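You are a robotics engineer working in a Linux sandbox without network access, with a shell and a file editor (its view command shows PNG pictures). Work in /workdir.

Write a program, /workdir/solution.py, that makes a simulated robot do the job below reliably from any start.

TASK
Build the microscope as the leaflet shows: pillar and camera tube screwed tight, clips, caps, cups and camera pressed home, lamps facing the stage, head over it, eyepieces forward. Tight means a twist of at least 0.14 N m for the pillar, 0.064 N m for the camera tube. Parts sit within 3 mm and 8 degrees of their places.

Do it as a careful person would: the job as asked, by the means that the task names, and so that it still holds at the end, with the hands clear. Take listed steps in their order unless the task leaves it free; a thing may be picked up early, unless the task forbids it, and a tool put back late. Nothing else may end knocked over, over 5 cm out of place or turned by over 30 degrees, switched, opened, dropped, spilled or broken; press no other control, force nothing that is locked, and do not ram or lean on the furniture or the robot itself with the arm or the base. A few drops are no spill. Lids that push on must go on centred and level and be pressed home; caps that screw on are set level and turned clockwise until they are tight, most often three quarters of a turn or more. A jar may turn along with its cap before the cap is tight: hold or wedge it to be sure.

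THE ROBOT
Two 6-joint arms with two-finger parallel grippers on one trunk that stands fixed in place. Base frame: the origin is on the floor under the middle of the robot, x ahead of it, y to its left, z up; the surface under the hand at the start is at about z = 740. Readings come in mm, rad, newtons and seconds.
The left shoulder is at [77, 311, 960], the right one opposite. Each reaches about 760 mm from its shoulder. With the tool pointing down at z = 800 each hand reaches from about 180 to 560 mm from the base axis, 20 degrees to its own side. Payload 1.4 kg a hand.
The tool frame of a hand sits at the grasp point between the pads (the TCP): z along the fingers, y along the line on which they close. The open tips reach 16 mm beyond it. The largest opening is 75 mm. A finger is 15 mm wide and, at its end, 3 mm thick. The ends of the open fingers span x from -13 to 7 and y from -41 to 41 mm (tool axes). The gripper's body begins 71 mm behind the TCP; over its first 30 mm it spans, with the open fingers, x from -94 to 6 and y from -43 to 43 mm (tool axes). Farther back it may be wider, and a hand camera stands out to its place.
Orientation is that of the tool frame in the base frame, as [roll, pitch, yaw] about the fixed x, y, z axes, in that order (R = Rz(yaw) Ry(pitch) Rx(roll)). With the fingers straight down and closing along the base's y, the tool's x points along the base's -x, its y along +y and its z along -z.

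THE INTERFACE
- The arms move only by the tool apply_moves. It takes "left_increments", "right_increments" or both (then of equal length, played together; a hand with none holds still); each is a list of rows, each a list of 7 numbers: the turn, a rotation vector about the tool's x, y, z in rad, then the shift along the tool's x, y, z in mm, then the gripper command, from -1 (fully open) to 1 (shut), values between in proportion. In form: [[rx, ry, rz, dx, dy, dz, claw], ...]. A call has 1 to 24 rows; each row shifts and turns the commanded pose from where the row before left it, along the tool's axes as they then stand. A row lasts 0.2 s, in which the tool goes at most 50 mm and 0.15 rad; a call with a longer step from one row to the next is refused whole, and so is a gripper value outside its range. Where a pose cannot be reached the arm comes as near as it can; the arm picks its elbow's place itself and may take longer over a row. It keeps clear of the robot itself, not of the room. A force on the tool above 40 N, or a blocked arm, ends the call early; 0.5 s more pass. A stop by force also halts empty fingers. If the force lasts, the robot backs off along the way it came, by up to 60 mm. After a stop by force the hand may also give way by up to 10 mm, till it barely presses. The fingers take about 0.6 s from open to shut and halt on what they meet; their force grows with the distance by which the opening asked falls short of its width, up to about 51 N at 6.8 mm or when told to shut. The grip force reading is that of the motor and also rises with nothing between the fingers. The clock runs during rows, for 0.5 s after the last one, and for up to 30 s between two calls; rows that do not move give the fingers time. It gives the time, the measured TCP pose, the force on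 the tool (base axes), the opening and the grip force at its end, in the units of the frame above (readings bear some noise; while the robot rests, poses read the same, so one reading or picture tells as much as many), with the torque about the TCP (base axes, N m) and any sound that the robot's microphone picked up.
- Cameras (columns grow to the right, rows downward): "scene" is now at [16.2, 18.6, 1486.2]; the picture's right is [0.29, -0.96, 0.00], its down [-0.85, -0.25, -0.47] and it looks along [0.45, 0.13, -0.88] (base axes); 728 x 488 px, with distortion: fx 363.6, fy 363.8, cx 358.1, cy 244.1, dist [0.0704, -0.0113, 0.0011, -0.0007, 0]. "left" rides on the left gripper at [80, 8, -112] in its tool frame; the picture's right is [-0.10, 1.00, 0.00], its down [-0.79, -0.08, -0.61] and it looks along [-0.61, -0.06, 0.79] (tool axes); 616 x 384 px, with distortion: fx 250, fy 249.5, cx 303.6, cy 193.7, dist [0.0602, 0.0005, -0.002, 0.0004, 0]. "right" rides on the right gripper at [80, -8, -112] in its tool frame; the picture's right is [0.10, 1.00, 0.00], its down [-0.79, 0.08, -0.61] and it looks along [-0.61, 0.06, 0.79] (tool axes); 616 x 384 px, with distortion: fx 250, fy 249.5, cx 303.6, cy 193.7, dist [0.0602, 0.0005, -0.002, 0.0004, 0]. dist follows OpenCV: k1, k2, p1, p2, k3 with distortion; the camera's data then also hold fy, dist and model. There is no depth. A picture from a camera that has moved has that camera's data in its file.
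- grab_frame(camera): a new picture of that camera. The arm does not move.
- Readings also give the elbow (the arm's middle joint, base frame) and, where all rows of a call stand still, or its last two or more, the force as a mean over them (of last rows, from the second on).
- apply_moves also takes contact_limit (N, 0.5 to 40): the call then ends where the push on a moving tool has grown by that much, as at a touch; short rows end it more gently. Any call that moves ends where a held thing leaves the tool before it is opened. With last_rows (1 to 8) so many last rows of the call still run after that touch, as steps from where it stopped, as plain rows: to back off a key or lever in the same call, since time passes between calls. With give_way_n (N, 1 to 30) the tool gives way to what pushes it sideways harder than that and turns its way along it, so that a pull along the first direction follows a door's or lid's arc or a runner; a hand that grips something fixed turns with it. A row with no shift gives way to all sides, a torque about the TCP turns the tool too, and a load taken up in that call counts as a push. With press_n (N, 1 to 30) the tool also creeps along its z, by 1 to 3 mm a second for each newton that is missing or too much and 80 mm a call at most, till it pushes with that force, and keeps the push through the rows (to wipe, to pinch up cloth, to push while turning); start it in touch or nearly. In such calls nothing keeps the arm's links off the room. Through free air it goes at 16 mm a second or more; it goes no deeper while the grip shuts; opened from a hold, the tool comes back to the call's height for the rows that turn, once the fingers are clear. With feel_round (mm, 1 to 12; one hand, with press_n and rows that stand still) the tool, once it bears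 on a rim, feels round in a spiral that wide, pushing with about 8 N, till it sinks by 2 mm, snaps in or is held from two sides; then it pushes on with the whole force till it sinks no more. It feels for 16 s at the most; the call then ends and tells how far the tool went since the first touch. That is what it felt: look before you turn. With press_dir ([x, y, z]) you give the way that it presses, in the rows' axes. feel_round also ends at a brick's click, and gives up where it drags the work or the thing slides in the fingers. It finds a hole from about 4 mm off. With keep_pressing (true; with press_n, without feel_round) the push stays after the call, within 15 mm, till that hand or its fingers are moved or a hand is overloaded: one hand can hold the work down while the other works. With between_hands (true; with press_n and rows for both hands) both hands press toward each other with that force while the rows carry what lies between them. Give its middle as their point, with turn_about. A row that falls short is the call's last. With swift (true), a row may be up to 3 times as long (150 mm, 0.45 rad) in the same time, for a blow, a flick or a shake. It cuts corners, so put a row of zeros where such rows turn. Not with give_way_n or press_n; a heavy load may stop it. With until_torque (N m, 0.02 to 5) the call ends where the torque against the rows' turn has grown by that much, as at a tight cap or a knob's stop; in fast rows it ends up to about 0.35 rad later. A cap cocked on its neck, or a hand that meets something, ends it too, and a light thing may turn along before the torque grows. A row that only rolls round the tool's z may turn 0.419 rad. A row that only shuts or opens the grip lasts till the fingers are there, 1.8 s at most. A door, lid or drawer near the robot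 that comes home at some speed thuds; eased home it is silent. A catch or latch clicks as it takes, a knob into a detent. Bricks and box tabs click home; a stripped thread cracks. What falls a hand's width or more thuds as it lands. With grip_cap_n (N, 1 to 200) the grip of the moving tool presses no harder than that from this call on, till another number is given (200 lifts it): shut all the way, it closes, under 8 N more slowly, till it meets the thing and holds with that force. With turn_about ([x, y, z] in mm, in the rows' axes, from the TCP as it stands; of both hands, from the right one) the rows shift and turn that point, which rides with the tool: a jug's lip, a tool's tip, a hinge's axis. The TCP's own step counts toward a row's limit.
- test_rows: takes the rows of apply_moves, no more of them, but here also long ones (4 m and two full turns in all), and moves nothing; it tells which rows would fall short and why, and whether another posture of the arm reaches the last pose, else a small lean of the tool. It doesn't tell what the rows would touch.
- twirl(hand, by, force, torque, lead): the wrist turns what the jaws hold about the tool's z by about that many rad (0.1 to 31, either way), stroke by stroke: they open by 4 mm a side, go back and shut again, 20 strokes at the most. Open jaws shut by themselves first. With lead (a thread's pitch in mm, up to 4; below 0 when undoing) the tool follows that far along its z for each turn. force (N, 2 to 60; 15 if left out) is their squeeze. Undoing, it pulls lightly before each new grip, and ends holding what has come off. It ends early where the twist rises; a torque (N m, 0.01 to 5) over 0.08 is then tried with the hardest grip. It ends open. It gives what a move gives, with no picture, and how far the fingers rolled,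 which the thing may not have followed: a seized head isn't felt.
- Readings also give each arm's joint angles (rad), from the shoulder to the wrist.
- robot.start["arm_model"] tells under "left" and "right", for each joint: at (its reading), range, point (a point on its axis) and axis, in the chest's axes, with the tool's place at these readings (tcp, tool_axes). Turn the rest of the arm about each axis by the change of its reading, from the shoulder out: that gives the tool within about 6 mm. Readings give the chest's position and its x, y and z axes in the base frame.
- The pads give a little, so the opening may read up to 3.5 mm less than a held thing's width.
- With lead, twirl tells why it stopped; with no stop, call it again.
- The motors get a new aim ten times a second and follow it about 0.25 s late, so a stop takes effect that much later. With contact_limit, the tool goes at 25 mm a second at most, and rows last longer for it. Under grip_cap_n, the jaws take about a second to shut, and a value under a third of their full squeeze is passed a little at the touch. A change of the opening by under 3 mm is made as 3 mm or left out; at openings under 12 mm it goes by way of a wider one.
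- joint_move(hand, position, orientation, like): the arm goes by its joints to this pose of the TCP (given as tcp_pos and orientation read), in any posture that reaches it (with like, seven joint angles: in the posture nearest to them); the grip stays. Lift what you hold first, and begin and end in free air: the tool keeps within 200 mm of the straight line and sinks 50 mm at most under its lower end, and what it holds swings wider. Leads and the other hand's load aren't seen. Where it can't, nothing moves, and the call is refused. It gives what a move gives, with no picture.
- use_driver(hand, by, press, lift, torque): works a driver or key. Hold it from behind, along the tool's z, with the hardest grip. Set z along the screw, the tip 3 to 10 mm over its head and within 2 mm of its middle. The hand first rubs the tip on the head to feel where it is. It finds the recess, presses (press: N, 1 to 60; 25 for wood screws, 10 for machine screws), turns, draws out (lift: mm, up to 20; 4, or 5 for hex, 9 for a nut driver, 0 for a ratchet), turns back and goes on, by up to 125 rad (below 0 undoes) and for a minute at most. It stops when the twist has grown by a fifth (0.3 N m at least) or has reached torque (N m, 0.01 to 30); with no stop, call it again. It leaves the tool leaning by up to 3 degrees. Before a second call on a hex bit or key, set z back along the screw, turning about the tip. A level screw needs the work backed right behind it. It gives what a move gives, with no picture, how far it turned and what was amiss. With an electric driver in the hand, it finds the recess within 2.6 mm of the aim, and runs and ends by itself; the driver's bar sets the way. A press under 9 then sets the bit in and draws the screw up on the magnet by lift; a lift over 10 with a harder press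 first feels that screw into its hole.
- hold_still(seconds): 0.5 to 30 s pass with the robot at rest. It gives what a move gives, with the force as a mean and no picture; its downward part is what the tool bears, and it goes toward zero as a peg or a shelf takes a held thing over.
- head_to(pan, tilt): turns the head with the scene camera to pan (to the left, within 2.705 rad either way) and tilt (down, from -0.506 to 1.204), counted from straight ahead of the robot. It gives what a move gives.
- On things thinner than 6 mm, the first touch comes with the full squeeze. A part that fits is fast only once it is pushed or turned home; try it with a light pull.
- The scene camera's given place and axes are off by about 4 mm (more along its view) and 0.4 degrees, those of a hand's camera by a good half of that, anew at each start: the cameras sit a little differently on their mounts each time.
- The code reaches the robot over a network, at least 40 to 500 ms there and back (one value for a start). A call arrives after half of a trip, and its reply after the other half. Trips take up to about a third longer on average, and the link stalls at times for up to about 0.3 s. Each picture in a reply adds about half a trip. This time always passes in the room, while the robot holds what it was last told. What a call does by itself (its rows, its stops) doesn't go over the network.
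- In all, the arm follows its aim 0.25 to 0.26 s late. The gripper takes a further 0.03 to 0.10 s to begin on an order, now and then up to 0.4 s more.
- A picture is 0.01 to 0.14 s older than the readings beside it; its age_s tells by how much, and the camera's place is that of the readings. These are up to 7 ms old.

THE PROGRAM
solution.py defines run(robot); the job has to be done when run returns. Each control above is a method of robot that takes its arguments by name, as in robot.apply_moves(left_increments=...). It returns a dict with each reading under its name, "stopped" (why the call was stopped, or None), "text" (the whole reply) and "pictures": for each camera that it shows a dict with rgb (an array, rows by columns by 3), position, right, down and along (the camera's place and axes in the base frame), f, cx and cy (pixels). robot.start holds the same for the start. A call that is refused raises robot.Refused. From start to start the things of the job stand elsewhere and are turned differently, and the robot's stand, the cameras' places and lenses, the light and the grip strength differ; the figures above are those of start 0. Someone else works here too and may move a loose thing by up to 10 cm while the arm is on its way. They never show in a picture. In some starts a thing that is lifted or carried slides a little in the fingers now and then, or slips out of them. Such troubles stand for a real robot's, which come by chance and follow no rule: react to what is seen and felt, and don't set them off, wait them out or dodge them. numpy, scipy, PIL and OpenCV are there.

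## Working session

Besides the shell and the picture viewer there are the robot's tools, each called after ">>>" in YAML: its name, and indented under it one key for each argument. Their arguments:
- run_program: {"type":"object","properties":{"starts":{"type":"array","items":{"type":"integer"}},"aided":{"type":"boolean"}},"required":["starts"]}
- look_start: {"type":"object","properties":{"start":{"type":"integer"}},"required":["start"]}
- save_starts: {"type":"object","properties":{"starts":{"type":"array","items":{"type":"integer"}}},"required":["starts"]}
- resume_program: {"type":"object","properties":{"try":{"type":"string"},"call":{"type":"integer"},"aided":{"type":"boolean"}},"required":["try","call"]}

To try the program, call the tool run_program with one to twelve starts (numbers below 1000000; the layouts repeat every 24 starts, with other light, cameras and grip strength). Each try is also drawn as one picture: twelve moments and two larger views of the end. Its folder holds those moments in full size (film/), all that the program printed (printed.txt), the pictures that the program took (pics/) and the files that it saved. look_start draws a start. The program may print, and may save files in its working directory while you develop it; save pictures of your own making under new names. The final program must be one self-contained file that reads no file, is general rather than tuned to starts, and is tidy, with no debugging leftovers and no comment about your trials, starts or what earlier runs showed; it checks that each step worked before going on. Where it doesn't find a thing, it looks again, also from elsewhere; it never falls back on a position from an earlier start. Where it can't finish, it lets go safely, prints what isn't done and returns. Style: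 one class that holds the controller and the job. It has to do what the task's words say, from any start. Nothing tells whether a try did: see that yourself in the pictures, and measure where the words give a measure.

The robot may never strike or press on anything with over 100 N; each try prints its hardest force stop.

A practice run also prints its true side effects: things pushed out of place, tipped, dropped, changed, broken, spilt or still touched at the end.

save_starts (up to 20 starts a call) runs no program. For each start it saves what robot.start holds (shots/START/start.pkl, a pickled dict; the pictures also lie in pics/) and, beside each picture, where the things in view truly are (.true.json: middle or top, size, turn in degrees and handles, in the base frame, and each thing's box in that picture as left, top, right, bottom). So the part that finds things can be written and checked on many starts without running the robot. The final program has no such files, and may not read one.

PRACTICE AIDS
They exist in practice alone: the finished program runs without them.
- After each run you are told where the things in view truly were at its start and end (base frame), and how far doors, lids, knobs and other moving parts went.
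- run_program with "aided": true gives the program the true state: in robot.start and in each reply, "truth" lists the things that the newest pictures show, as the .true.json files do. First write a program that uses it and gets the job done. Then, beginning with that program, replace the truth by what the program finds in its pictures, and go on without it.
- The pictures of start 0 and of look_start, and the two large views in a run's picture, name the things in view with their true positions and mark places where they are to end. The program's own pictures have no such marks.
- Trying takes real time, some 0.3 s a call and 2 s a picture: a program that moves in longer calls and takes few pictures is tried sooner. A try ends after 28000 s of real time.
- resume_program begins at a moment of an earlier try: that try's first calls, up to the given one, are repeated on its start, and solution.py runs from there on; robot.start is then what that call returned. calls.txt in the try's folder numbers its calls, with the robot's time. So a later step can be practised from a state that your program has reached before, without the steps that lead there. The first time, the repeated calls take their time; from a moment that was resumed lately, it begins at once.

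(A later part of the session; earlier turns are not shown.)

```bash
cd /workdir; wc -l src/*.py; cat dev/cfg.py; cat src/m_job.py
```

```text
   105 src/a_geometry.py
   185 src/b_shapes.py
    95 src/c_parts.py
   190 src/d_picture.py
   131 src/e_kinematics.py
   247 src/f_belief.py
   155 src/g_grips.py
   345 src/h_space.py
   336 src/i_finder.py
   271 src/k_control.py
   243 src/l_seeing.py
   642 src/m_job.py
  2945 total
LIMIT=80
    # ------------------------------------------------------------ taking and leaving parts

    def grasp(self, part, leg, squeeze=None):
        """Takes a part with a leg's grip, after a close look at it and at what lies round it."""
        belief, hand, width = self.belief, leg.hand, min(leg.width + leg.spare, 75)
        self.park(OTHER[hand])
        self.narrow(hand, width)
        self.tried = belief.pose(part) @ leg.take
        self.go(hand, belief.pose(part) @ leg.take @ frame(-35 * Z))
        self.open(hand, width)
        self.review(hand, part)
        for back in (29, 22, 14, 6, 0):
            tool, space = belief.pose(part) @ leg.take, Space(belief, hand)
            tight = back and min(space.clearance(space.postures(tool @ frame(min(8 - back, -4) * Z)), width)) < 5.5
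            if back == 14 and not tight:
                self.slide(hand, tool @ frame(-back * Z))
            elif tight or back < 14:
                tolerance = 1.5 if tight else 2.5 if back else 1.0 if part.shape.radius < 32 or part.kind in ("plate", "lamp") else 2.0
                miss = self.settle(hand, tool @ frame(-back * Z), None, tool[:3, 2] if back > 6 else None, tolerance)
                if np.linalg.norm(miss[:3]) > 5 + 0.5 * back:
                    raise Trouble(f"something is in the way at the {part.kind}")
            if back == 14:
                self.review(hand, part, wide=False)
        corners = apply(belief.pose(hand), CORNERS)
        if part.kind == "clip" and apply(tool, CORNERS)[:, 2].min() < TABLE + 2:
            self.dip(hand, corners[corners[:, 2].argmin()], Z, max(corners[:, 2].min() - TABLE + 0.5, 0.1))
        width = self.shut(hand, squeeze or SQUEEZE.get(part.kind, 50))
        self.note("grasp", part.kind, miss, width, leg.width)
        if not -4.5 - 10 * (part.kind == "cup") < width - leg.width < 3:
            self.let_go(hand, leg.width + leg.spare - width)
            if part.seat is None:
                self.lose(part)
            raise Trouble(f"the {part.kind} is not in the grip")

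    def hold(self, part, leg):
        """From now on a part rides with the hand whose fingers have shut on it and lined it up."""
        belief, hand = self.belief, leg.hand
        belief.hand_over(part, hand)
        part.pose = turned(part.pose, swing(part.pose[:3, :3] @ leg.grip[:3, 1], Y), apply(part.pose, leg.point))
        part.pose = shifted(part.pose, -apply(part.pose, leg.point)[1] * Y)
        part.pinched, self.gripped = leg.point, belief.width[hand]
        belief.loosen(part, belief.in_grip(part, (0.6, 20, 0.6), (20, 2, 20)))
        slopes = both(belief.pose(hand)).T @ belief.between(part, hand, apply(belief.pose(part), leg.point))
        belief.constrain(slopes[[1, 3, 5]], np.zeros(3), np.array([0.3, 0.012, 0.012]))
        belief.loosen(part, belief.in_grip(part, 0, 0, 5))

    def pick_up(self, part, leg):
        self.grasp(part, leg)
        self.hold(part, leg)
        self.slide(leg.hand, shifted(self.belief.pose(leg.hand), leg.start.out))
        self.check_hold(part)

    def check_hold(self, part, *others, wide=False):
        """Sees that a part is still in the hand and how it sits there, and that these other things have not moved."""
        hand = part.holder
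        share = self.review(hand, part, *others, wide=wide)
        self.note("held", share, self.belief.width[hand])
        if self.belief.width[hand] < 0.5 * self.gripped:
            raise Trouble(f"the {part.kind} has slipped out")

    def let_go(self, hand, spare):
        """Opens the fingers and draws them back."""
        self.open(hand, self.belief.width[hand] + spare + 1)
        self.back_off(hand, 35)

    def set_down(self, part, goal):
        belief, hand = self.belief, part.holder
        self.go(hand, shifted(goal, (22 + 12 * self.heavy(hand)) * Z) @ inverse(part.pose))
        self.check_hold(part, wide=True)
        self.slide(hand, shifted(goal, 5 * Z) @ inverse(part.pose))
        self.settle(hand, shifted(goal, 3 * Z) @ inverse(part.pose), tolerance=2)
        low = apply(belief.pose(part), part.shape.cloud)
        low = low[low[:, 2].argmin()]
        self.dip(hand, low, Z, low[2] - apply(goal, part.shape.cloud)[:, 2].min() + 0.5)
        pose = belief.pose(part)
        self.note("down", difference(pose, goal))
        belief.hand_over(part, None)
        belief.pin(part, frame([*pose[:2, 3], goal[2, 3]], goal[:3, :3]), np.zeros((6, 6)))
        belief.loosen(part, doubt((2.5, 2.5, 0.4), (1.5, 1.5, 5)))
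        self.let_go(hand, 8 + 11 * (part.kind == "cup"))
        self.review(hand, part, wide=False)

    def put_aside(self, part, *clear):
        """Lays a held part on a free place of the mat, well away from the points to keep clear."""
        belief = self.belief
        goal = best_goal(belief, part, table_stops(belief, part, clear))[2]
        if goal is not None:
            return self.set_down(part, goal)
        goal = best_goal(belief, part, last_resorts(belief, part))[2]
        if goal is None:
            raise Trouble(f"there is no place to lay the {part.kind} down")
        self.set_down(part, goal)
        self.lose(part)
        raise Trouble(f"the {part.kind} could not be laid down flat")

    def make_room(self, part, things):
        """Moves the first of these things that a hand can take away from a part. Tells whether there was one."""
        spot = apply(self.belief.pose(part), part.shape.middle)
        for thing in things:
            _, legs = plan(self.belief, thing, table_stops(self.belief, thing, [spot]))
            self.note("room", thing.kind, len(legs))
            if legs:
                self.pick_up(thing, legs[0])
                self.put_aside(thing, spot)
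                return True
        return False

    # ------------------------------------------------------------ putting parts in

    def home(self, seat):
        return self.belief.pose(seat.parent) @ seat.pose

    def tip(self, part):
        return apply(self.belief.pose(part), part.shape.low[2] * Z)

    def offset(self, part, seat):
        """Where a part's lower end is against where it is when home, in the seat's axes."""
        return apply(inverse(self.home(seat)), self.tip(part)) - part.shape.low[2] * Z

    def yaw(self, part, seat, folds=None):
        """By how much a part is turned from the way it has to face in its seat."""
        axes, folds = (inverse(self.home(seat)) @ self.belief.pose(part))[:3, :3], folds or (4 if part.kind == "camera" else 1)
        return wrap(folds * math.atan2(axes[1, 0] - axes[0, 1], axes[0, 0] + axes[1, 1])) / folds

    def tool_for(self, part, seat, offset, yaw=None):
        """The tool's pose that puts a held part square to its seat, by this offset in the seat's axes from home."""
        yaw = self.yaw(part, seat, 1) if yaw is None else yaw
        return self.home(seat) @ frame(offset, spin(2, yaw)) @ inverse(part.pose)

    def watch(self, part, seat, eyes, slides=True):
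        """Sees with these cameras how a held part stands to its seat."""
        views, seen = [], []
        for eye in eyes:
            seen.append(self.look(eye, seat.parent, but=part)[seat.parent])
            views.append(self.view)
        if slides and views:
            self.check_grip(part, views)
        shares = [self.fit(part, None, view) for view in views]
        views and self.note("watch", shares, seen, self.offset(part, seat), self.spy_on(part))
        if max((share for share in seen if share is not None), default=1) < 0.3:
            raise Trouble(f"the {seat.parent.kind} is not seen where it was")

    def witness(self, hand, seat):
        """Brings the other hand's camera to see a seat's mouth from the side. Gives the cameras that see it."""
        home = self.home(seat)
        mouth, axis = apply(home, (SHAPES[seat.kind].low[2] + seat.entry) * Z), home[:3, 2]
        sight = unit(mouth - apply(self.belief.pose(hand), [80, 0, -112]))
        avoid = [sight, axis] + [unit(sight - sight @ axis * axis)] * (seat.kind in ("clip", "lamp"))
        targets = [mouth + up * axis + 6 * side for up in (1, 8, 16) for side in (X, Y, -X, -Y)]
        return [hand] if self.vantage(OTHER[hand], targets, 160, (15, 50), avoid) is None else [hand, OTHER[hand]]

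    def poise(self, part, seat, spot, yaw):
        """Holds a part where a dip of the shoulder takes it to this spot at its seat's mouth."""
        hand, home = part.holder, self.home(seat)
        fall = self.fall(hand, self.tip(part))
        offset = np.append(spot, seat.entry) + 3.2 * (fall @ home[:3, :3]) / (fall @ home[:3, 2])
        miss = self.settle(hand, self.tool_for(part, seat, offset, yaw), apply(home, offset + part.shape.low[2] * Z),
                           unit(fall), 0.55 * seat.catch)
        self.note("poised", spot, miss)
        if np.linalg.norm(miss[:3]) > 5 + seat.catch:
            raise Trouble(f"something is in the way of the {part.kind}")

    def push(self, part, seat, forces):
        """Pushes a held part toward its seat with one force after another. Gives how far it still is from home."""
        tool = self.tool_for(part, seat, self.offset(part, seat) * Z)
        self.bear(part.holder, [tool] * len(forces), self.tip(part), -np.outer(forces, self.home(seat)[:3, 2]))
        self.note("push", max(forces), self.offset(part, seat), np.array(self.reply[part.holder + "_wrist_force"]))
        return self.offset(part, seat)[2]

    def enter(self, part, seat, yaw):
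        """Brings a held part into the mouth of its seat, trying spot after spot round where it is seen. Gives its yaw."""
        hand, axis, misses = part.holder, self.home(seat)[:3, 2], np.zeros((0, 2))
        self.tried, swings = self.tool_for(part, seat, 0 * Z, yaw), seat.on not in ("base", "pillar")
        self.go(hand, self.tool_for(part, seat, (seat.entry + 14 + 14 * self.heavy(hand)) * Z, yaw))
        self.check_hold(part, seat.parent)
        eyes = self.witness(hand, seat)
        if self.heavy(hand):
            self.watch(part, seat, eyes)
            self.settle(hand, self.tool_for(part, seat, (seat.entry + 17) * Z, yaw), tolerance=3)
        self.slide(hand, self.tool_for(part, seat, (seat.entry + 7) * Z, yaw), 4)
        self.snapped = False
        for count in range(9):
            before = self.offset(part, seat)
            self.watch(part, seat, eyes if count % 2 == 0 or part.kind == "clip" else eyes[:swings])
            if part.kind in SWIVELS and abs(wrap(self.yaw(part, seat) - yaw)) > 12 * DEG:
                yaw = self.yaw(part, seat)
            misses += (self.offset(part, seat) - before)[:2] * (not swings)
            self.poise(part, seat, likeliest(misses, seat.catch), yaw)
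            self.dip(hand, self.tip(part), axis, self.offset(part, seat)[2] - seat.entry + min(seat.free, 2.8))
            landed = self.offset(part, seat)[:2]
            self.note("dipped", seat.entry, self.offset(part, seat))
            if seat.drop:
                self.watch(part, seat, eyes, slides=False)
                if count > 1 or np.linalg.norm(self.offset(part, seat)[:2]) < 0.8:
                    return yaw
            else:
                misses = np.vstack([misses, landed])
                if self.push(part, seat, [1, 2, 3, 3]) < seat.entry - 0.55 * seat.free and self.is_in(part, seat, eyes):
                    return yaw
                self.push(part, seat, [1, 0])
            self.dip(hand, self.tip(part), axis, self.offset(part, seat)[2] - seat.entry - 3)
            self.unsettle(seat.parent, 1.0)
        raise Trouble(f"the {part.kind} does not go in")

    def is_in(self, part, seat, eyes):
        """Sees whether a held part that has sunk has gone into its seat rather than beside it."""
        self.unsettle(seat.parent, 1.0)
        self.watch(part, seat, eyes, slides=False)
        *aside, height = self.offset(part, seat)
        return self.snapped or (-3 < height < seat.entry - 0.4 * seat.free and math.hypot(*aside) < 1.2 + (seat.free + seat.catch) / 2)

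    def lower(self, part, seat, yaw):
        """Slides a held part down to its seat, pushing harder while it sticks. Gives how far it still is from home."""
        height, force = self.offset(part, seat)[2], 2.0
        while height > (1.2 if force < 6 else 2.5) and force < 15:
            heights = np.linspace(height, max(height - 30, -0.5), 3 + int(min(height, 30) / 5))
            path = [self.tool_for(part, seat, h * Z, yaw) for h in heights]
            self.bear(part.holder, path, self.tip(part), -force * self.home(seat)[:3, 2])
            height, before = self.offset(part, seat)[2], height
            force += 3 if height > (before + heights[-1]) / 2 else 0
            self.note("lowered", force, self.offset(part, seat), np.array(self.reply[part.holder + "_wrist_force"]))
        self.push(part, seat, [force, force + 1, force + 1])
        return self.push(part, seat, [force / 2, 0])

    def press(self, seat, push):
        """Has a hand push harder and harder till a part is heard to snap into its seat, in short spells so that the soft
        arm does not count as blocked. Push takes a list of forces, and gives how far from home the part then seems to be."""
        for force in (6, 9, 12, 15, 18, 21, 24):
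            pulse = np.minimum(force, [8, 4 + force / 2, force, force, force, 4 + force / 2, 8])
            try:
                if self.snapped or push(pulse) < -4:
                    break
            except Trouble:
                if "blocked" not in str(self.reply["stopped"]):
                    break
        with contextlib.suppress(Trouble):
            push([4, 2, 0])
        seat.fast = self.snapped

    def touch(self, part, seat):
        """Brings a hand's fingertips to just over a seated part's top. Gives the hand, its pose on the top, and that point."""
        belief, found = self.belief, best_stamp(self.belief, part)
        if found is None:
            raise Trouble(f"no hand can press the {part.kind} home")
        (hand, touch), (height, width), axis = found, TOPS[part.kind], self.home(seat)[:3, 2]
        self.note("stamp", hand, angle(touch[:3, 2], -Z) / DEG)
        self.park(OTHER[hand])
        self.narrow(hand, width)
        self.tried = belief.pose(part) @ touch
        self.go(hand, belief.pose(part) @ frame(12 * Z) @ touch)
        self.open(hand, width)
        self.review(hand, part, wide=False)
        top, tool = apply(belief.pose(part), height * Z), belief.pose(part) @ touch
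        self.settle(hand, shifted(tool, 2.5 * axis), top + 2.5 * axis, axis, 0.9 + bool(seat.drop))
        return hand, tool, top

    def nudge(self, part, seat):
        """Strokes a disc toward its recess from four sides: the plate by its edge, the sunken filter by its face."""
< truncated lines 274-371 >
... the table where the grip has to change, and puts it in."""
        belief = self.belief
        for _ in range(7):
            cost, legs = plan(belief, part, seat_stops(belief, part, seat))
            self.note("plan", part.kind, cost, [(leg.hand, np.degrees(angle((leg.goal @ leg.grip)[:3, 2], -Z))) for leg in legs])
            near, close, upon = neighbours(belief, part)
            hemmed = near if not legs else close if len(belief.failed) > 1 or not np.allclose(legs[0].take, legs[0].grip) else []
            if self.make_room(part, upon) or self.present(part, seat, min(cost - 3, 12)) or self.make_room(part, hemmed):
                continue
            if not legs:
                raise Trouble(f"no hand reaches the {part.kind} and its seat")
            leg = legs[0]
            self.pick_up(part, leg)
            _, stop, goal = best_goal(belief, part, seat_stops(belief, part, seat) if leg.end.seated else [leg.end])
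            if stop is None:
                belief.failed.append(leg.goal @ leg.grip)
                self.put_aside(part)
            elif stop.seated:
                break
            else:
                self.set_down(part, goal)
        else:
            raise Trouble(f"the {part.kind} cannot be taken the right way")
        self.finish(part, seat, self.enter(part, seat, rotvec(inverse(self.home(seat)) @ goal)[2]))

    def finish(self, part, seat, yaw):
        """Takes a held part that has entered its seat as far in as it goes, and leaves it there."""
        hand, height = part.holder, 1.5 * (seat.fit == "press")
        with contextlib.suppress(Trouble):
            self.park(OTHER[hand])
            if seat.fit == "press":
                self.press(seat, lambda forces: self.push(part, seat, forces))
            elif seat.fit == "screw":
                height = SCREWS[part.kind].turns * SCREWS[part.kind].lead
                self.push(part, seat, [4, 4, 2, 0])
            elif not seat.drop:
                height = self.lower(part, seat, yaw)
        self.seat_down(part, seat, 0 if seat.fast or (seat.fit is None and height < 2.5) else height)
        self.let_go(hand, 7)
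        seat.fast = seat.fit == "press" and self.snapped
        self.confirm(part, seat, hand)

    # ------------------------------------------------------------ turning parts in their seats

    def take_to_turn(self, part, turns, squeeze=None):
        """Grips a seated part for turning it and its bearer by these angles. Gives the leg and the share of them that it can do."""
        found = best_stroke(self.belief, part, np.array(turns))
        if found is None:
            raise Trouble(f"no hand can turn the {part.kind}")
        leg, share = found
        self.note("stroke", part.kind, leg.hand, np.degrees(turns), share, angle((self.belief.pose(part) @ leg.take)[:3, 2], -Z) / DEG, leg.point)
        self.grasp(part, leg, squeeze)
        return found

    @staticmethod
    def arc(tool, pivot, yaw):
        shares = np.linspace(0, 1, math.ceil(abs(yaw) / 0.125) + 2)
        return [turned(tool, share * yaw * pivot[:3, 2], pivot[:3, 3]) for share in shares]

    def dragged(self, hand, bearer, stroke):
        """Sees by how much a part that swivels has turned along with a stroke."""
        pose = bearer.pose
        self.unsettle(bearer, 3)
        self.shoot(hand)
        self.retrace(bearer, np.linspace(0, stroke, int(abs(stroke) / (9 * DEG)) + 2)[1:])
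        self.look(hand, bearer)
        self.note("dragged", rotvec(inverse(pose) @ bearer.pose)[2] / DEG)
        return abs(rotvec(inverse(pose) @ bearer.pose)[2])

    def screw(self, part, seat):
        """Turns a part clockwise, stroke by stroke, till the pads slip on it or its bearer turns along with it,
        at a twist well above the one asked for."""
        belief, thread, firm = self.belief, SCREWS[part.kind], 0
        leg, share = self.take_to_turn(part, (-200 * DEG, 0), thread.squeeze)
        hand, start, pivot = leg.hand, belief.pose(part) @ leg.take, belief.pose(part) @ frame(leg.point[2] * Z)
        centre = pivot[:3, 3]
        while True:
            stroke = -min(share * 200 * DEG, max((thread.turns - 0.1 - part.turns) * 2 * math.pi, thread.last))
            arc, twists = self.arc(belief.pose(hand), pivot, stroke), []
            for half in (arc[:len(arc) // 2], arc[len(arc) // 2:]):
                self.bear(hand, [belief.pose(hand), *half, half[-1], half[-1]], pivot[:3, 3], -thread.press * pivot[:3, 2])
                twists.append(-self.twist(hand, pivot))
            self.bear(hand, [belief.pose(hand)] * 2, pivot[:3, 3], np.zeros(3))
            self.open(hand, leg.width + max(leg.spare, 10))
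            part.turns -= stroke / (2 * math.pi)
            part.pose = seat.pose @ frame(max(thread.turns - part.turns, 0) * thread.lead * Z)
            dragged = self.dragged(hand, seat.parent, stroke) if seat.parent.kind in SWIVELS else 0
            firm = firm + 1 if np.mean(twists) > thread.twist else 0
            self.note("twist", twists, part.turns, self.spy(hand))
            seat.fast = (dragged > 15 * DEG or firm >= thread.strokes) and part.turns > 0.7 * thread.turns
            if seat.fast or dragged > 15 * DEG or part.turns > thread.turns + 2.5:
                break
            pivot = belief.pose(part) @ frame(leg.point[2] * Z)
            tool = shifted(start, pivot[:3, 3] - centre)
            self.follow(hand, [self.reading(hand, pose) for pose in self.arc(tool, pivot, stroke)[::3][::-1]], 45)
            self.settle(hand, tool, tolerance=2)
            self.shut(hand, thread.squeeze)
        self.seat_down(part, seat, 0 if seat.fast else 2)
        self.let_go(hand, 0)
        self.confirm(part, seat, hand)
        if not seat.fast:
            raise Trouble(f"the {part.kind} does not get tight")

    def askew(self, part, goal=0.0):
        """By how much a seated part has to turn to get the goal's yaw, and the arm under a head to stand over the stage."""
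        bearer = part.seat.parent
        return np.array([wrap(goal - self.yaw(part, part.seat)), -self.yaw(bearer, bearer.seat) if part.kind == "head" else 0])

    def square(self, part, goal, leeway):
        """Whether a seated part has the goal's yaw, within so many times what is allowed."""
        return (np.abs(self.askew(part, goal)) < leeway * np.array([ASKEW[part.kind], ASKEW["arm"]]) + 0.15 * abs(goal)).all()

    def swivel(self, part, goal=0.0):
        """Turns a seated part till it has the goal's yaw. The head takes the arm that bears it along to its place."""
        seat, allowed = part.seat, np.array([ASKEW[part.kind], ASKEW["arm"]])
        for count in range(8):
            if self.square(part, goal, max(1, 0.75 + 0.2 * count)):
                return
            turns = self.askew(part, goal)
            leg, share = self.take_to_turn(part, turns)
            hand, self.snapped = leg.hand, True
            self.steer(part, hand, self.askew(part, goal) if share == 1 else share * turns, 0.4 * allowed)
            self.let_go(hand, leg.spare)
            seat.fast = seat.fast and self.snapped
            self.confirm(part, seat, hand)
            if seat.fit == "press" and not seat.fast:
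                self.stamp(part, seat)
        raise Trouble(f"the {part.kind} does not face the right way")

    def steer(self, part, hand, turns, allowed):
        """Turns a seated part that a hand grips, and its bearer, by these angles."""
        belief, tool, axis = self.belief, self.belief.pose(hand), self.belief.pose(part)[:3, 2]
        origin, pivot = belief.pose(part)[:3, 3], belief.pose(part.holder)[:3, 3]
        inside, done, aim = apply(inverse(tool), origin), np.zeros(2), np.zeros(2)
        for _ in range(4):
            aim += turns - done
            shares = np.linspace(0, 1, math.ceil(np.abs((aim - done) * [1, 3]).max() / 0.125) + 2)
            path = [swung(belief, part, done + share * (aim - done)) @ tool for share in (*shares, 1)]
            self.bear(hand, path, apply(belief.pose(hand), inside), -(3 if part.seat.fit else 0.5) * axis)
            radii = [(point - pivot) * [1, 1, 0] for point in (origin, apply(belief.pose(hand), inside))]
            done[1] = swing(*radii)[2] if turns[1] else 0
            done[0] = rotvec(belief.pose(hand) @ inverse(tool)) @ axis - done[1]
            self.note("swivel", np.degrees(turns), np.degrees(done), self.twist(hand, belief.pose(part)))
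            if (np.abs(turns - done) < allowed).all():
                break
        self.bear(hand, [belief.pose(hand)] * 2, origin, np.zeros(3))
        self.unsettle(part, 2 + abs(done[0]) / DEG / 15, done[0])
        self.unsettle(part.holder, 1, done[1])

    def present(self, part, seat, most):
        """Turns the head for the time being, if that brings the cost of filling a seat on it under the most allowed."""
        belief, head = self.belief, self.belief.of("head")[0]
        pose = head.pose
        for yaw in np.array([30, -30, 60, -60]) * DEG if most > 4 and seat.on in ("head", "tube", "eyepiece") else ():
            head.pose = about_z(head.seat.pose, yaw)
            cost = plan(belief, part, seat_stops(belief, part, seat))[0]
            head.pose = pose
            if cost < most:
                self.swivel(head, yaw)
                return True
        return False

    # ------------------------------------------------------------ the job

    def recover(self):
        """Frees both hands after a step that has not worked."""
        belief = self.belief
        for hand in sorted(SIDE, key=lambda hand: belief.held(hand) is not None):
            part = belief.held(hand)
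            if part and belief.width[hand] < 0.5 * self.gripped:
                self.lose(part)
            elif part:
                self.withdraw(hand, 25 * Z, 45 * Z)
                self.find_all()
                self.put_aside(part)
            if self.room(hand) < 10:
                self.let_go(hand, 8 * (self.claw[hand] == 1))
            self.park(hand)

    def clear(self):
        """Keeps at freeing the hands when something comes in between."""
        for _ in range(4):
            try:
                return self.recover()
            except self.setbacks as setback:
                self.note("TROUBLE in recovery", setback)

    def find_all(self):
        """Looks for lost things that have not been searched for since they went missing."""
        for everywhere in (False, True, True):
            if any(thing.lost and thing not in self.missing and (everywhere or thing.clues) for thing in self.belief.things):
                self.search(everywhere)
        self.missing = [thing for thing in self.belief.things if thing.lost]

    def fill(self, seat):
        """Gets one seat's part in, fast and facing the right way."""
        belief = self.belief
        self.find_all()
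        if seat.part is None:
            if seat.parent.lost or all(part.lost or part.seat for part in belief.of(seat.kind)):
                self.search(True)
            parts = [part for part in belief.of(seat.kind) if not part.lost and part.seat is None]
            if seat.parent.lost or not parts:
                raise Trouble(f"the {seat.on if parts else seat.kind} is not found")
            self.bring(min(parts, key=lambda part: len(parts) > 1 and plan(belief, part, seat_stops(belief, part, seat))[0]), seat)
        if seat.fit is None and not seat.drop and self.offset(seat.part, seat)[2] > 2.5:
            self.hold(seat.part, self.take_to_turn(seat.part, (STEP, 0))[0])
            self.finish(seat.part, seat, None)
            raise Trouble(f"the {seat.kind} sticks on its way in")
        if seat.drop and not seat.fast:
            self.bed(seat.part, seat)
        if seat.fit == "press" and not seat.fast:
            self.stamp(seat.part, seat)
        if seat.fit == "screw" and not seat.fast:
            self.screw(seat.part, seat)
        if seat.kind in SWIVELS:
            self.swivel(seat.part)

    def achieve(self, seat):
        """Tries to fill a seat, each time in another way. Gives what stood against it last, or None."""
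        self.belief.failed.clear()
        for _ in range(8):
            self.tried = seat.flaw = None
            try:
                return self.fill(seat)
            except self.setbacks as setback:
                self.note("TROUBLE", setback)
                seat.flaw = str(setback)
                self.belief.failed.append(NOWHERE if self.tried is None else self.tried)
            self.clear()
        return seat.flaw

    def inspect(self):
        """Sees from above and from both sides how the parts that swivel have come to stand."""
        belief = self.belief
        for hand in SIDE:
            self.park(OTHER[hand])
            for kind in ("head", "lamp"):
                part = max(belief.of(kind), key=lambda part: SIDE[hand] * belief.pose(part)[1, 3])
                self.unsettle(part, 2)
                if self.vantage(hand, apply(belief.pose(part), part.shape.middle), 200, (40, 80)) is not None:
                    self.look(hand)
                    for thing in belief.of("lamp", "clip") if kind == "lamp" else ():
                        self.bearing(thing)
        self.note("inspected", [(part.kind, self.yaw(part, part.seat) / DEG) for part in belief.of(*SWIVELS)])

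    def square_up(self):
        """Turns back what the later steps have turned."""
        for _ in range(2):
            with contextlib.suppress(*self.setbacks):
                self.inspect()
            seats = [part.seat for kind, leeway in (("clip", 1.7), ("lamp", 1.25), ("head", 1.1)) for part in self.belief.of(kind)
                     if part.seat and not self.square(part, 0, leeway)]
            if not [self.achieve(seat) for seat in seats].count(None):
                return

    def build(self):
        """Does the leaflet's steps in their order."""
        self.survey()
        for step in self.steps:
            for i, seat in enumerate(step):
                bearers = [thing for thing in self.belief.of(seat.on) if thing.seat or seat.on == "base"]
                seat.parent = bearers[i % len(bearers)]
                self.achieve(seat)
                if seat.part is None:
                    return
            if step[0].kind == "tube":
                self.achieve(seat.parent.seat)
        self.square_up()

    def work(self):
        """Builds the microscope, clears the hands and tells what is not done."""
        with contextlib.suppress(*self.setbacks):
            self.build()
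        self.clear()
        undone = [seat for step in self.steps for seat in step if seat.flaw]
        for seat in undone:
            print(f"Not done: the {seat.kind} on the {seat.on}: {seat.flaw}.")
        if not undone:
            print("The microscope is built.")

    def note(self, *words):
        pass


def run(robot):
    Builder(robot).work()
```

```bash
cd /workdir; sed -n 270,375p src/m_job.py
```

```text
            forces = -np.outer([0, 0, 0, 0, 0, 1, 2, 2, 2, 2, 2, 2], way) - np.outer([0, 0, 1, 2, 2, 2, 2, 2, 2, 2, 2, 2], Z)
            self.bear(hand, path, apply(belief.pose(hand), inside), forces)
            self.note("nudged", (difference(belief.pose(hand), path[-1])[:3] @ way, difference(belief.pose(hand), path[-1])[2]))
            self.slide(hand, shifted(path[-1], 3 * way + 10 * Z), 15)
        self.withdraw(hand, 25 * Z, 25 * unit(Z - belief.pose(hand)[:3, 2]))
        return hand

    def bed(self, part, seat):
        """Gets a disc to lie flat, since it may have come to lie on the rim of its recess."""
        for leeway in (1, 1.3, 1.6):
            hand = self.nudge(part, seat)
            self.seat_down(part, seat, 0)
            self.confirm(part, seat, hand)
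            if part.kind == "plate" and self.vantage(hand, self.belief.pose(part)[:3, 3], 140, (18, 32)) is not None:
                self.look(hand, part)
            self.note("bedded", self.offset(part, seat), angle(part.pose[:3, 2], Z) / DEG, self.spy_on(part))
            seat.fast = np.linalg.norm(self.offset(part, seat)) < 1.2 * leeway and angle(part.pose[:3, 2], Z) < 1.7 * DEG * leeway
            if seat.fast:
                return self.seat_down(part, seat, 0)
        raise Trouble(f"the {part.kind} does not lie flat in its recess")

    def stamp(self, part, seat):
        """Presses a part that sits loosely on its seat home with the fingertips."""
        belief, axis, (hand, tool, top) = self.belief, self.home(seat)[:3, 2], self.touch(part, seat)

        def push(forces):
            self.bear(hand, [tool] * len(forces), top, -np.outer(forces, axis))
            self.note("stamped", max(forces), difference(belief.pose(hand), tool), np.array(self.reply[hand + "_wrist_force"]))
            return difference(belief.pose(hand), tool)[:3] @ axis + 3

        self.snapped = False
        push([1, 2, 3])
        self.press(seat, push)
        self.withdraw(hand, 30 * axis, 30 * unit(axis - belief.pose(hand)[:3, 2]))
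        self.seat_down(part, seat, 0 if seat.fast else self.offset(part, seat)[2])
        self.confirm(part, seat, hand)
        if not seat.fast:
            raise Trouble(f"the {part.kind} has not snapped in")

    def seat_down(self, part, seat, height):
        """From now on a part rides with its seat's bearer, this far from home; all that bears it may have swivelled."""
        pose = seat.pose @ frame(height * Z, spin(2, self.yaw(part, seat, 1) * (part.kind not in ROUND)))
        part.holder, part.seat, seat.part = seat.parent, seat, part
        rise = 0.4 if seat.fast else 0.7 if height == 0 else 1.5
        aside, lean = (1.2, 2) if seat.drop and not seat.fast else (0.4, seat.lean)
        self.belief.pin(part, pose, doubt((aside, aside, rise), (lean, lean, 3 * (part.kind not in ROUND))))
        self.unsettle(seat.parent, 1.5)

    def unsettle(self, part, degrees, yaw=0.0):
        """Allows that a seated part has turned about its axis by about this angle, and those that bear it a little."""
        if part.kind in SWIVELS:
            part.pose, span = about_z(part.pose, yaw), self.belief.span(part)
            self.belief.covariance[span, span] += doubt(0.15, (0.3 * part.seat.lean, 0.3 * part.seat.lean, degrees))
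        if part.seat:
            self.unsettle(part.seat.parent, min(degrees, 2))

    def confirm(self, part, seat, hand):
        """Sees how a part sits in its seat. If it has slid off or fallen, it counts as loose again."""
        belief, sights, axes = self.belief, [], both(self.home(seat))
        perched, swivels, slender = seat.entry < 12 and not seat.fast, part.kind in SWIVELS, part.kind in ("clip", "lamp")
        guesses = [(axes @ doubt((1, 1, 4), (3, 3, 10 * swivels)) @ axes.T, 0.12)] + [(doubt((5, 5, 8), 15), 0.2)] * perched
        while True:
            self.look(hand, seat.parent, but=part)
            plain = not slender or self.bearing(part)
            share = self.fit(part)
            if share is not None and share < 0.55:
                turned_off = swivels and not slender and self.retrace(part, np.arange(-8, 9) * 9 * DEG)
                if turned_off or (not seat.fast and self.refit(part, guesses, 0.55)):
                    share = self.fit(part)
            *aside, height = self.offset(part, seat)
            tilt = angle(part.pose[:3, 2], seat.pose[:3, 2])
            self.note("confirm", part.kind, share, self.offset(part, seat), "tilt", tilt / DEG, "yaw", self.yaw(part, seat) / DEG)
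            gone = (share or 0) < 0.4 and perched and lacks(belief, hand, self.view.picture, part)
            if gone or (perched and (math.hypot(*aside) > 3.5 or tilt > 10 * DEG)):
                belief.hand_over(part, None)
                seat.part, part.seat, part.turns = None, None, 0.0
                if gone:
                    self.lose(part)
                raise Trouble(f"the {part.kind} does not sit in its place")
            if ((share or 0) > 0.4 and plain) or len(sights) == 2:
                return
            sights.append(self.vantage(hand, apply(belief.pose(part), part.shape.middle), 160, (25 + 15 * slender, 70), sights))
            if sights[-1] is None:
                return

    def bring(self, part, seat):
        """Takes a loose part to its seat, by way of the table where the grip has to change, and puts it in."""
        belief = self.belief
        for _ in range(7):
            cost, legs = plan(belief, part, seat_stops(belief, part, seat))
            self.note("plan", part.kind, cost, [(leg.hand, np.degrees(angle((leg.goal @ leg.grip)[:3, 2], -Z))) for leg in legs])
            near, close, upon = neighbours(belief, part)
            hemmed = near if not legs else close if len(belief.failed) > 1 or not np.allclose(legs[0].take, legs[0].grip) else []
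            if self.make_room(part, upon) or self.present(part, seat, min(cost - 3, 12)) or self.make_room(part, hemmed):
                continue
            if not legs:
                raise Trouble(f"no hand reaches the {part.kind} and its seat")
            leg = legs[0]
            self.pick_up(part, leg)
            _, stop, goal = best_goal(belief, part, seat_stops(belief, part, seat) if leg.end.seated else [leg.end])
            if stop is None:
                belief.failed.append(leg.goal @ leg.grip)
                self.put_aside(part)
            elif stop.seated:
                break
            else:
```

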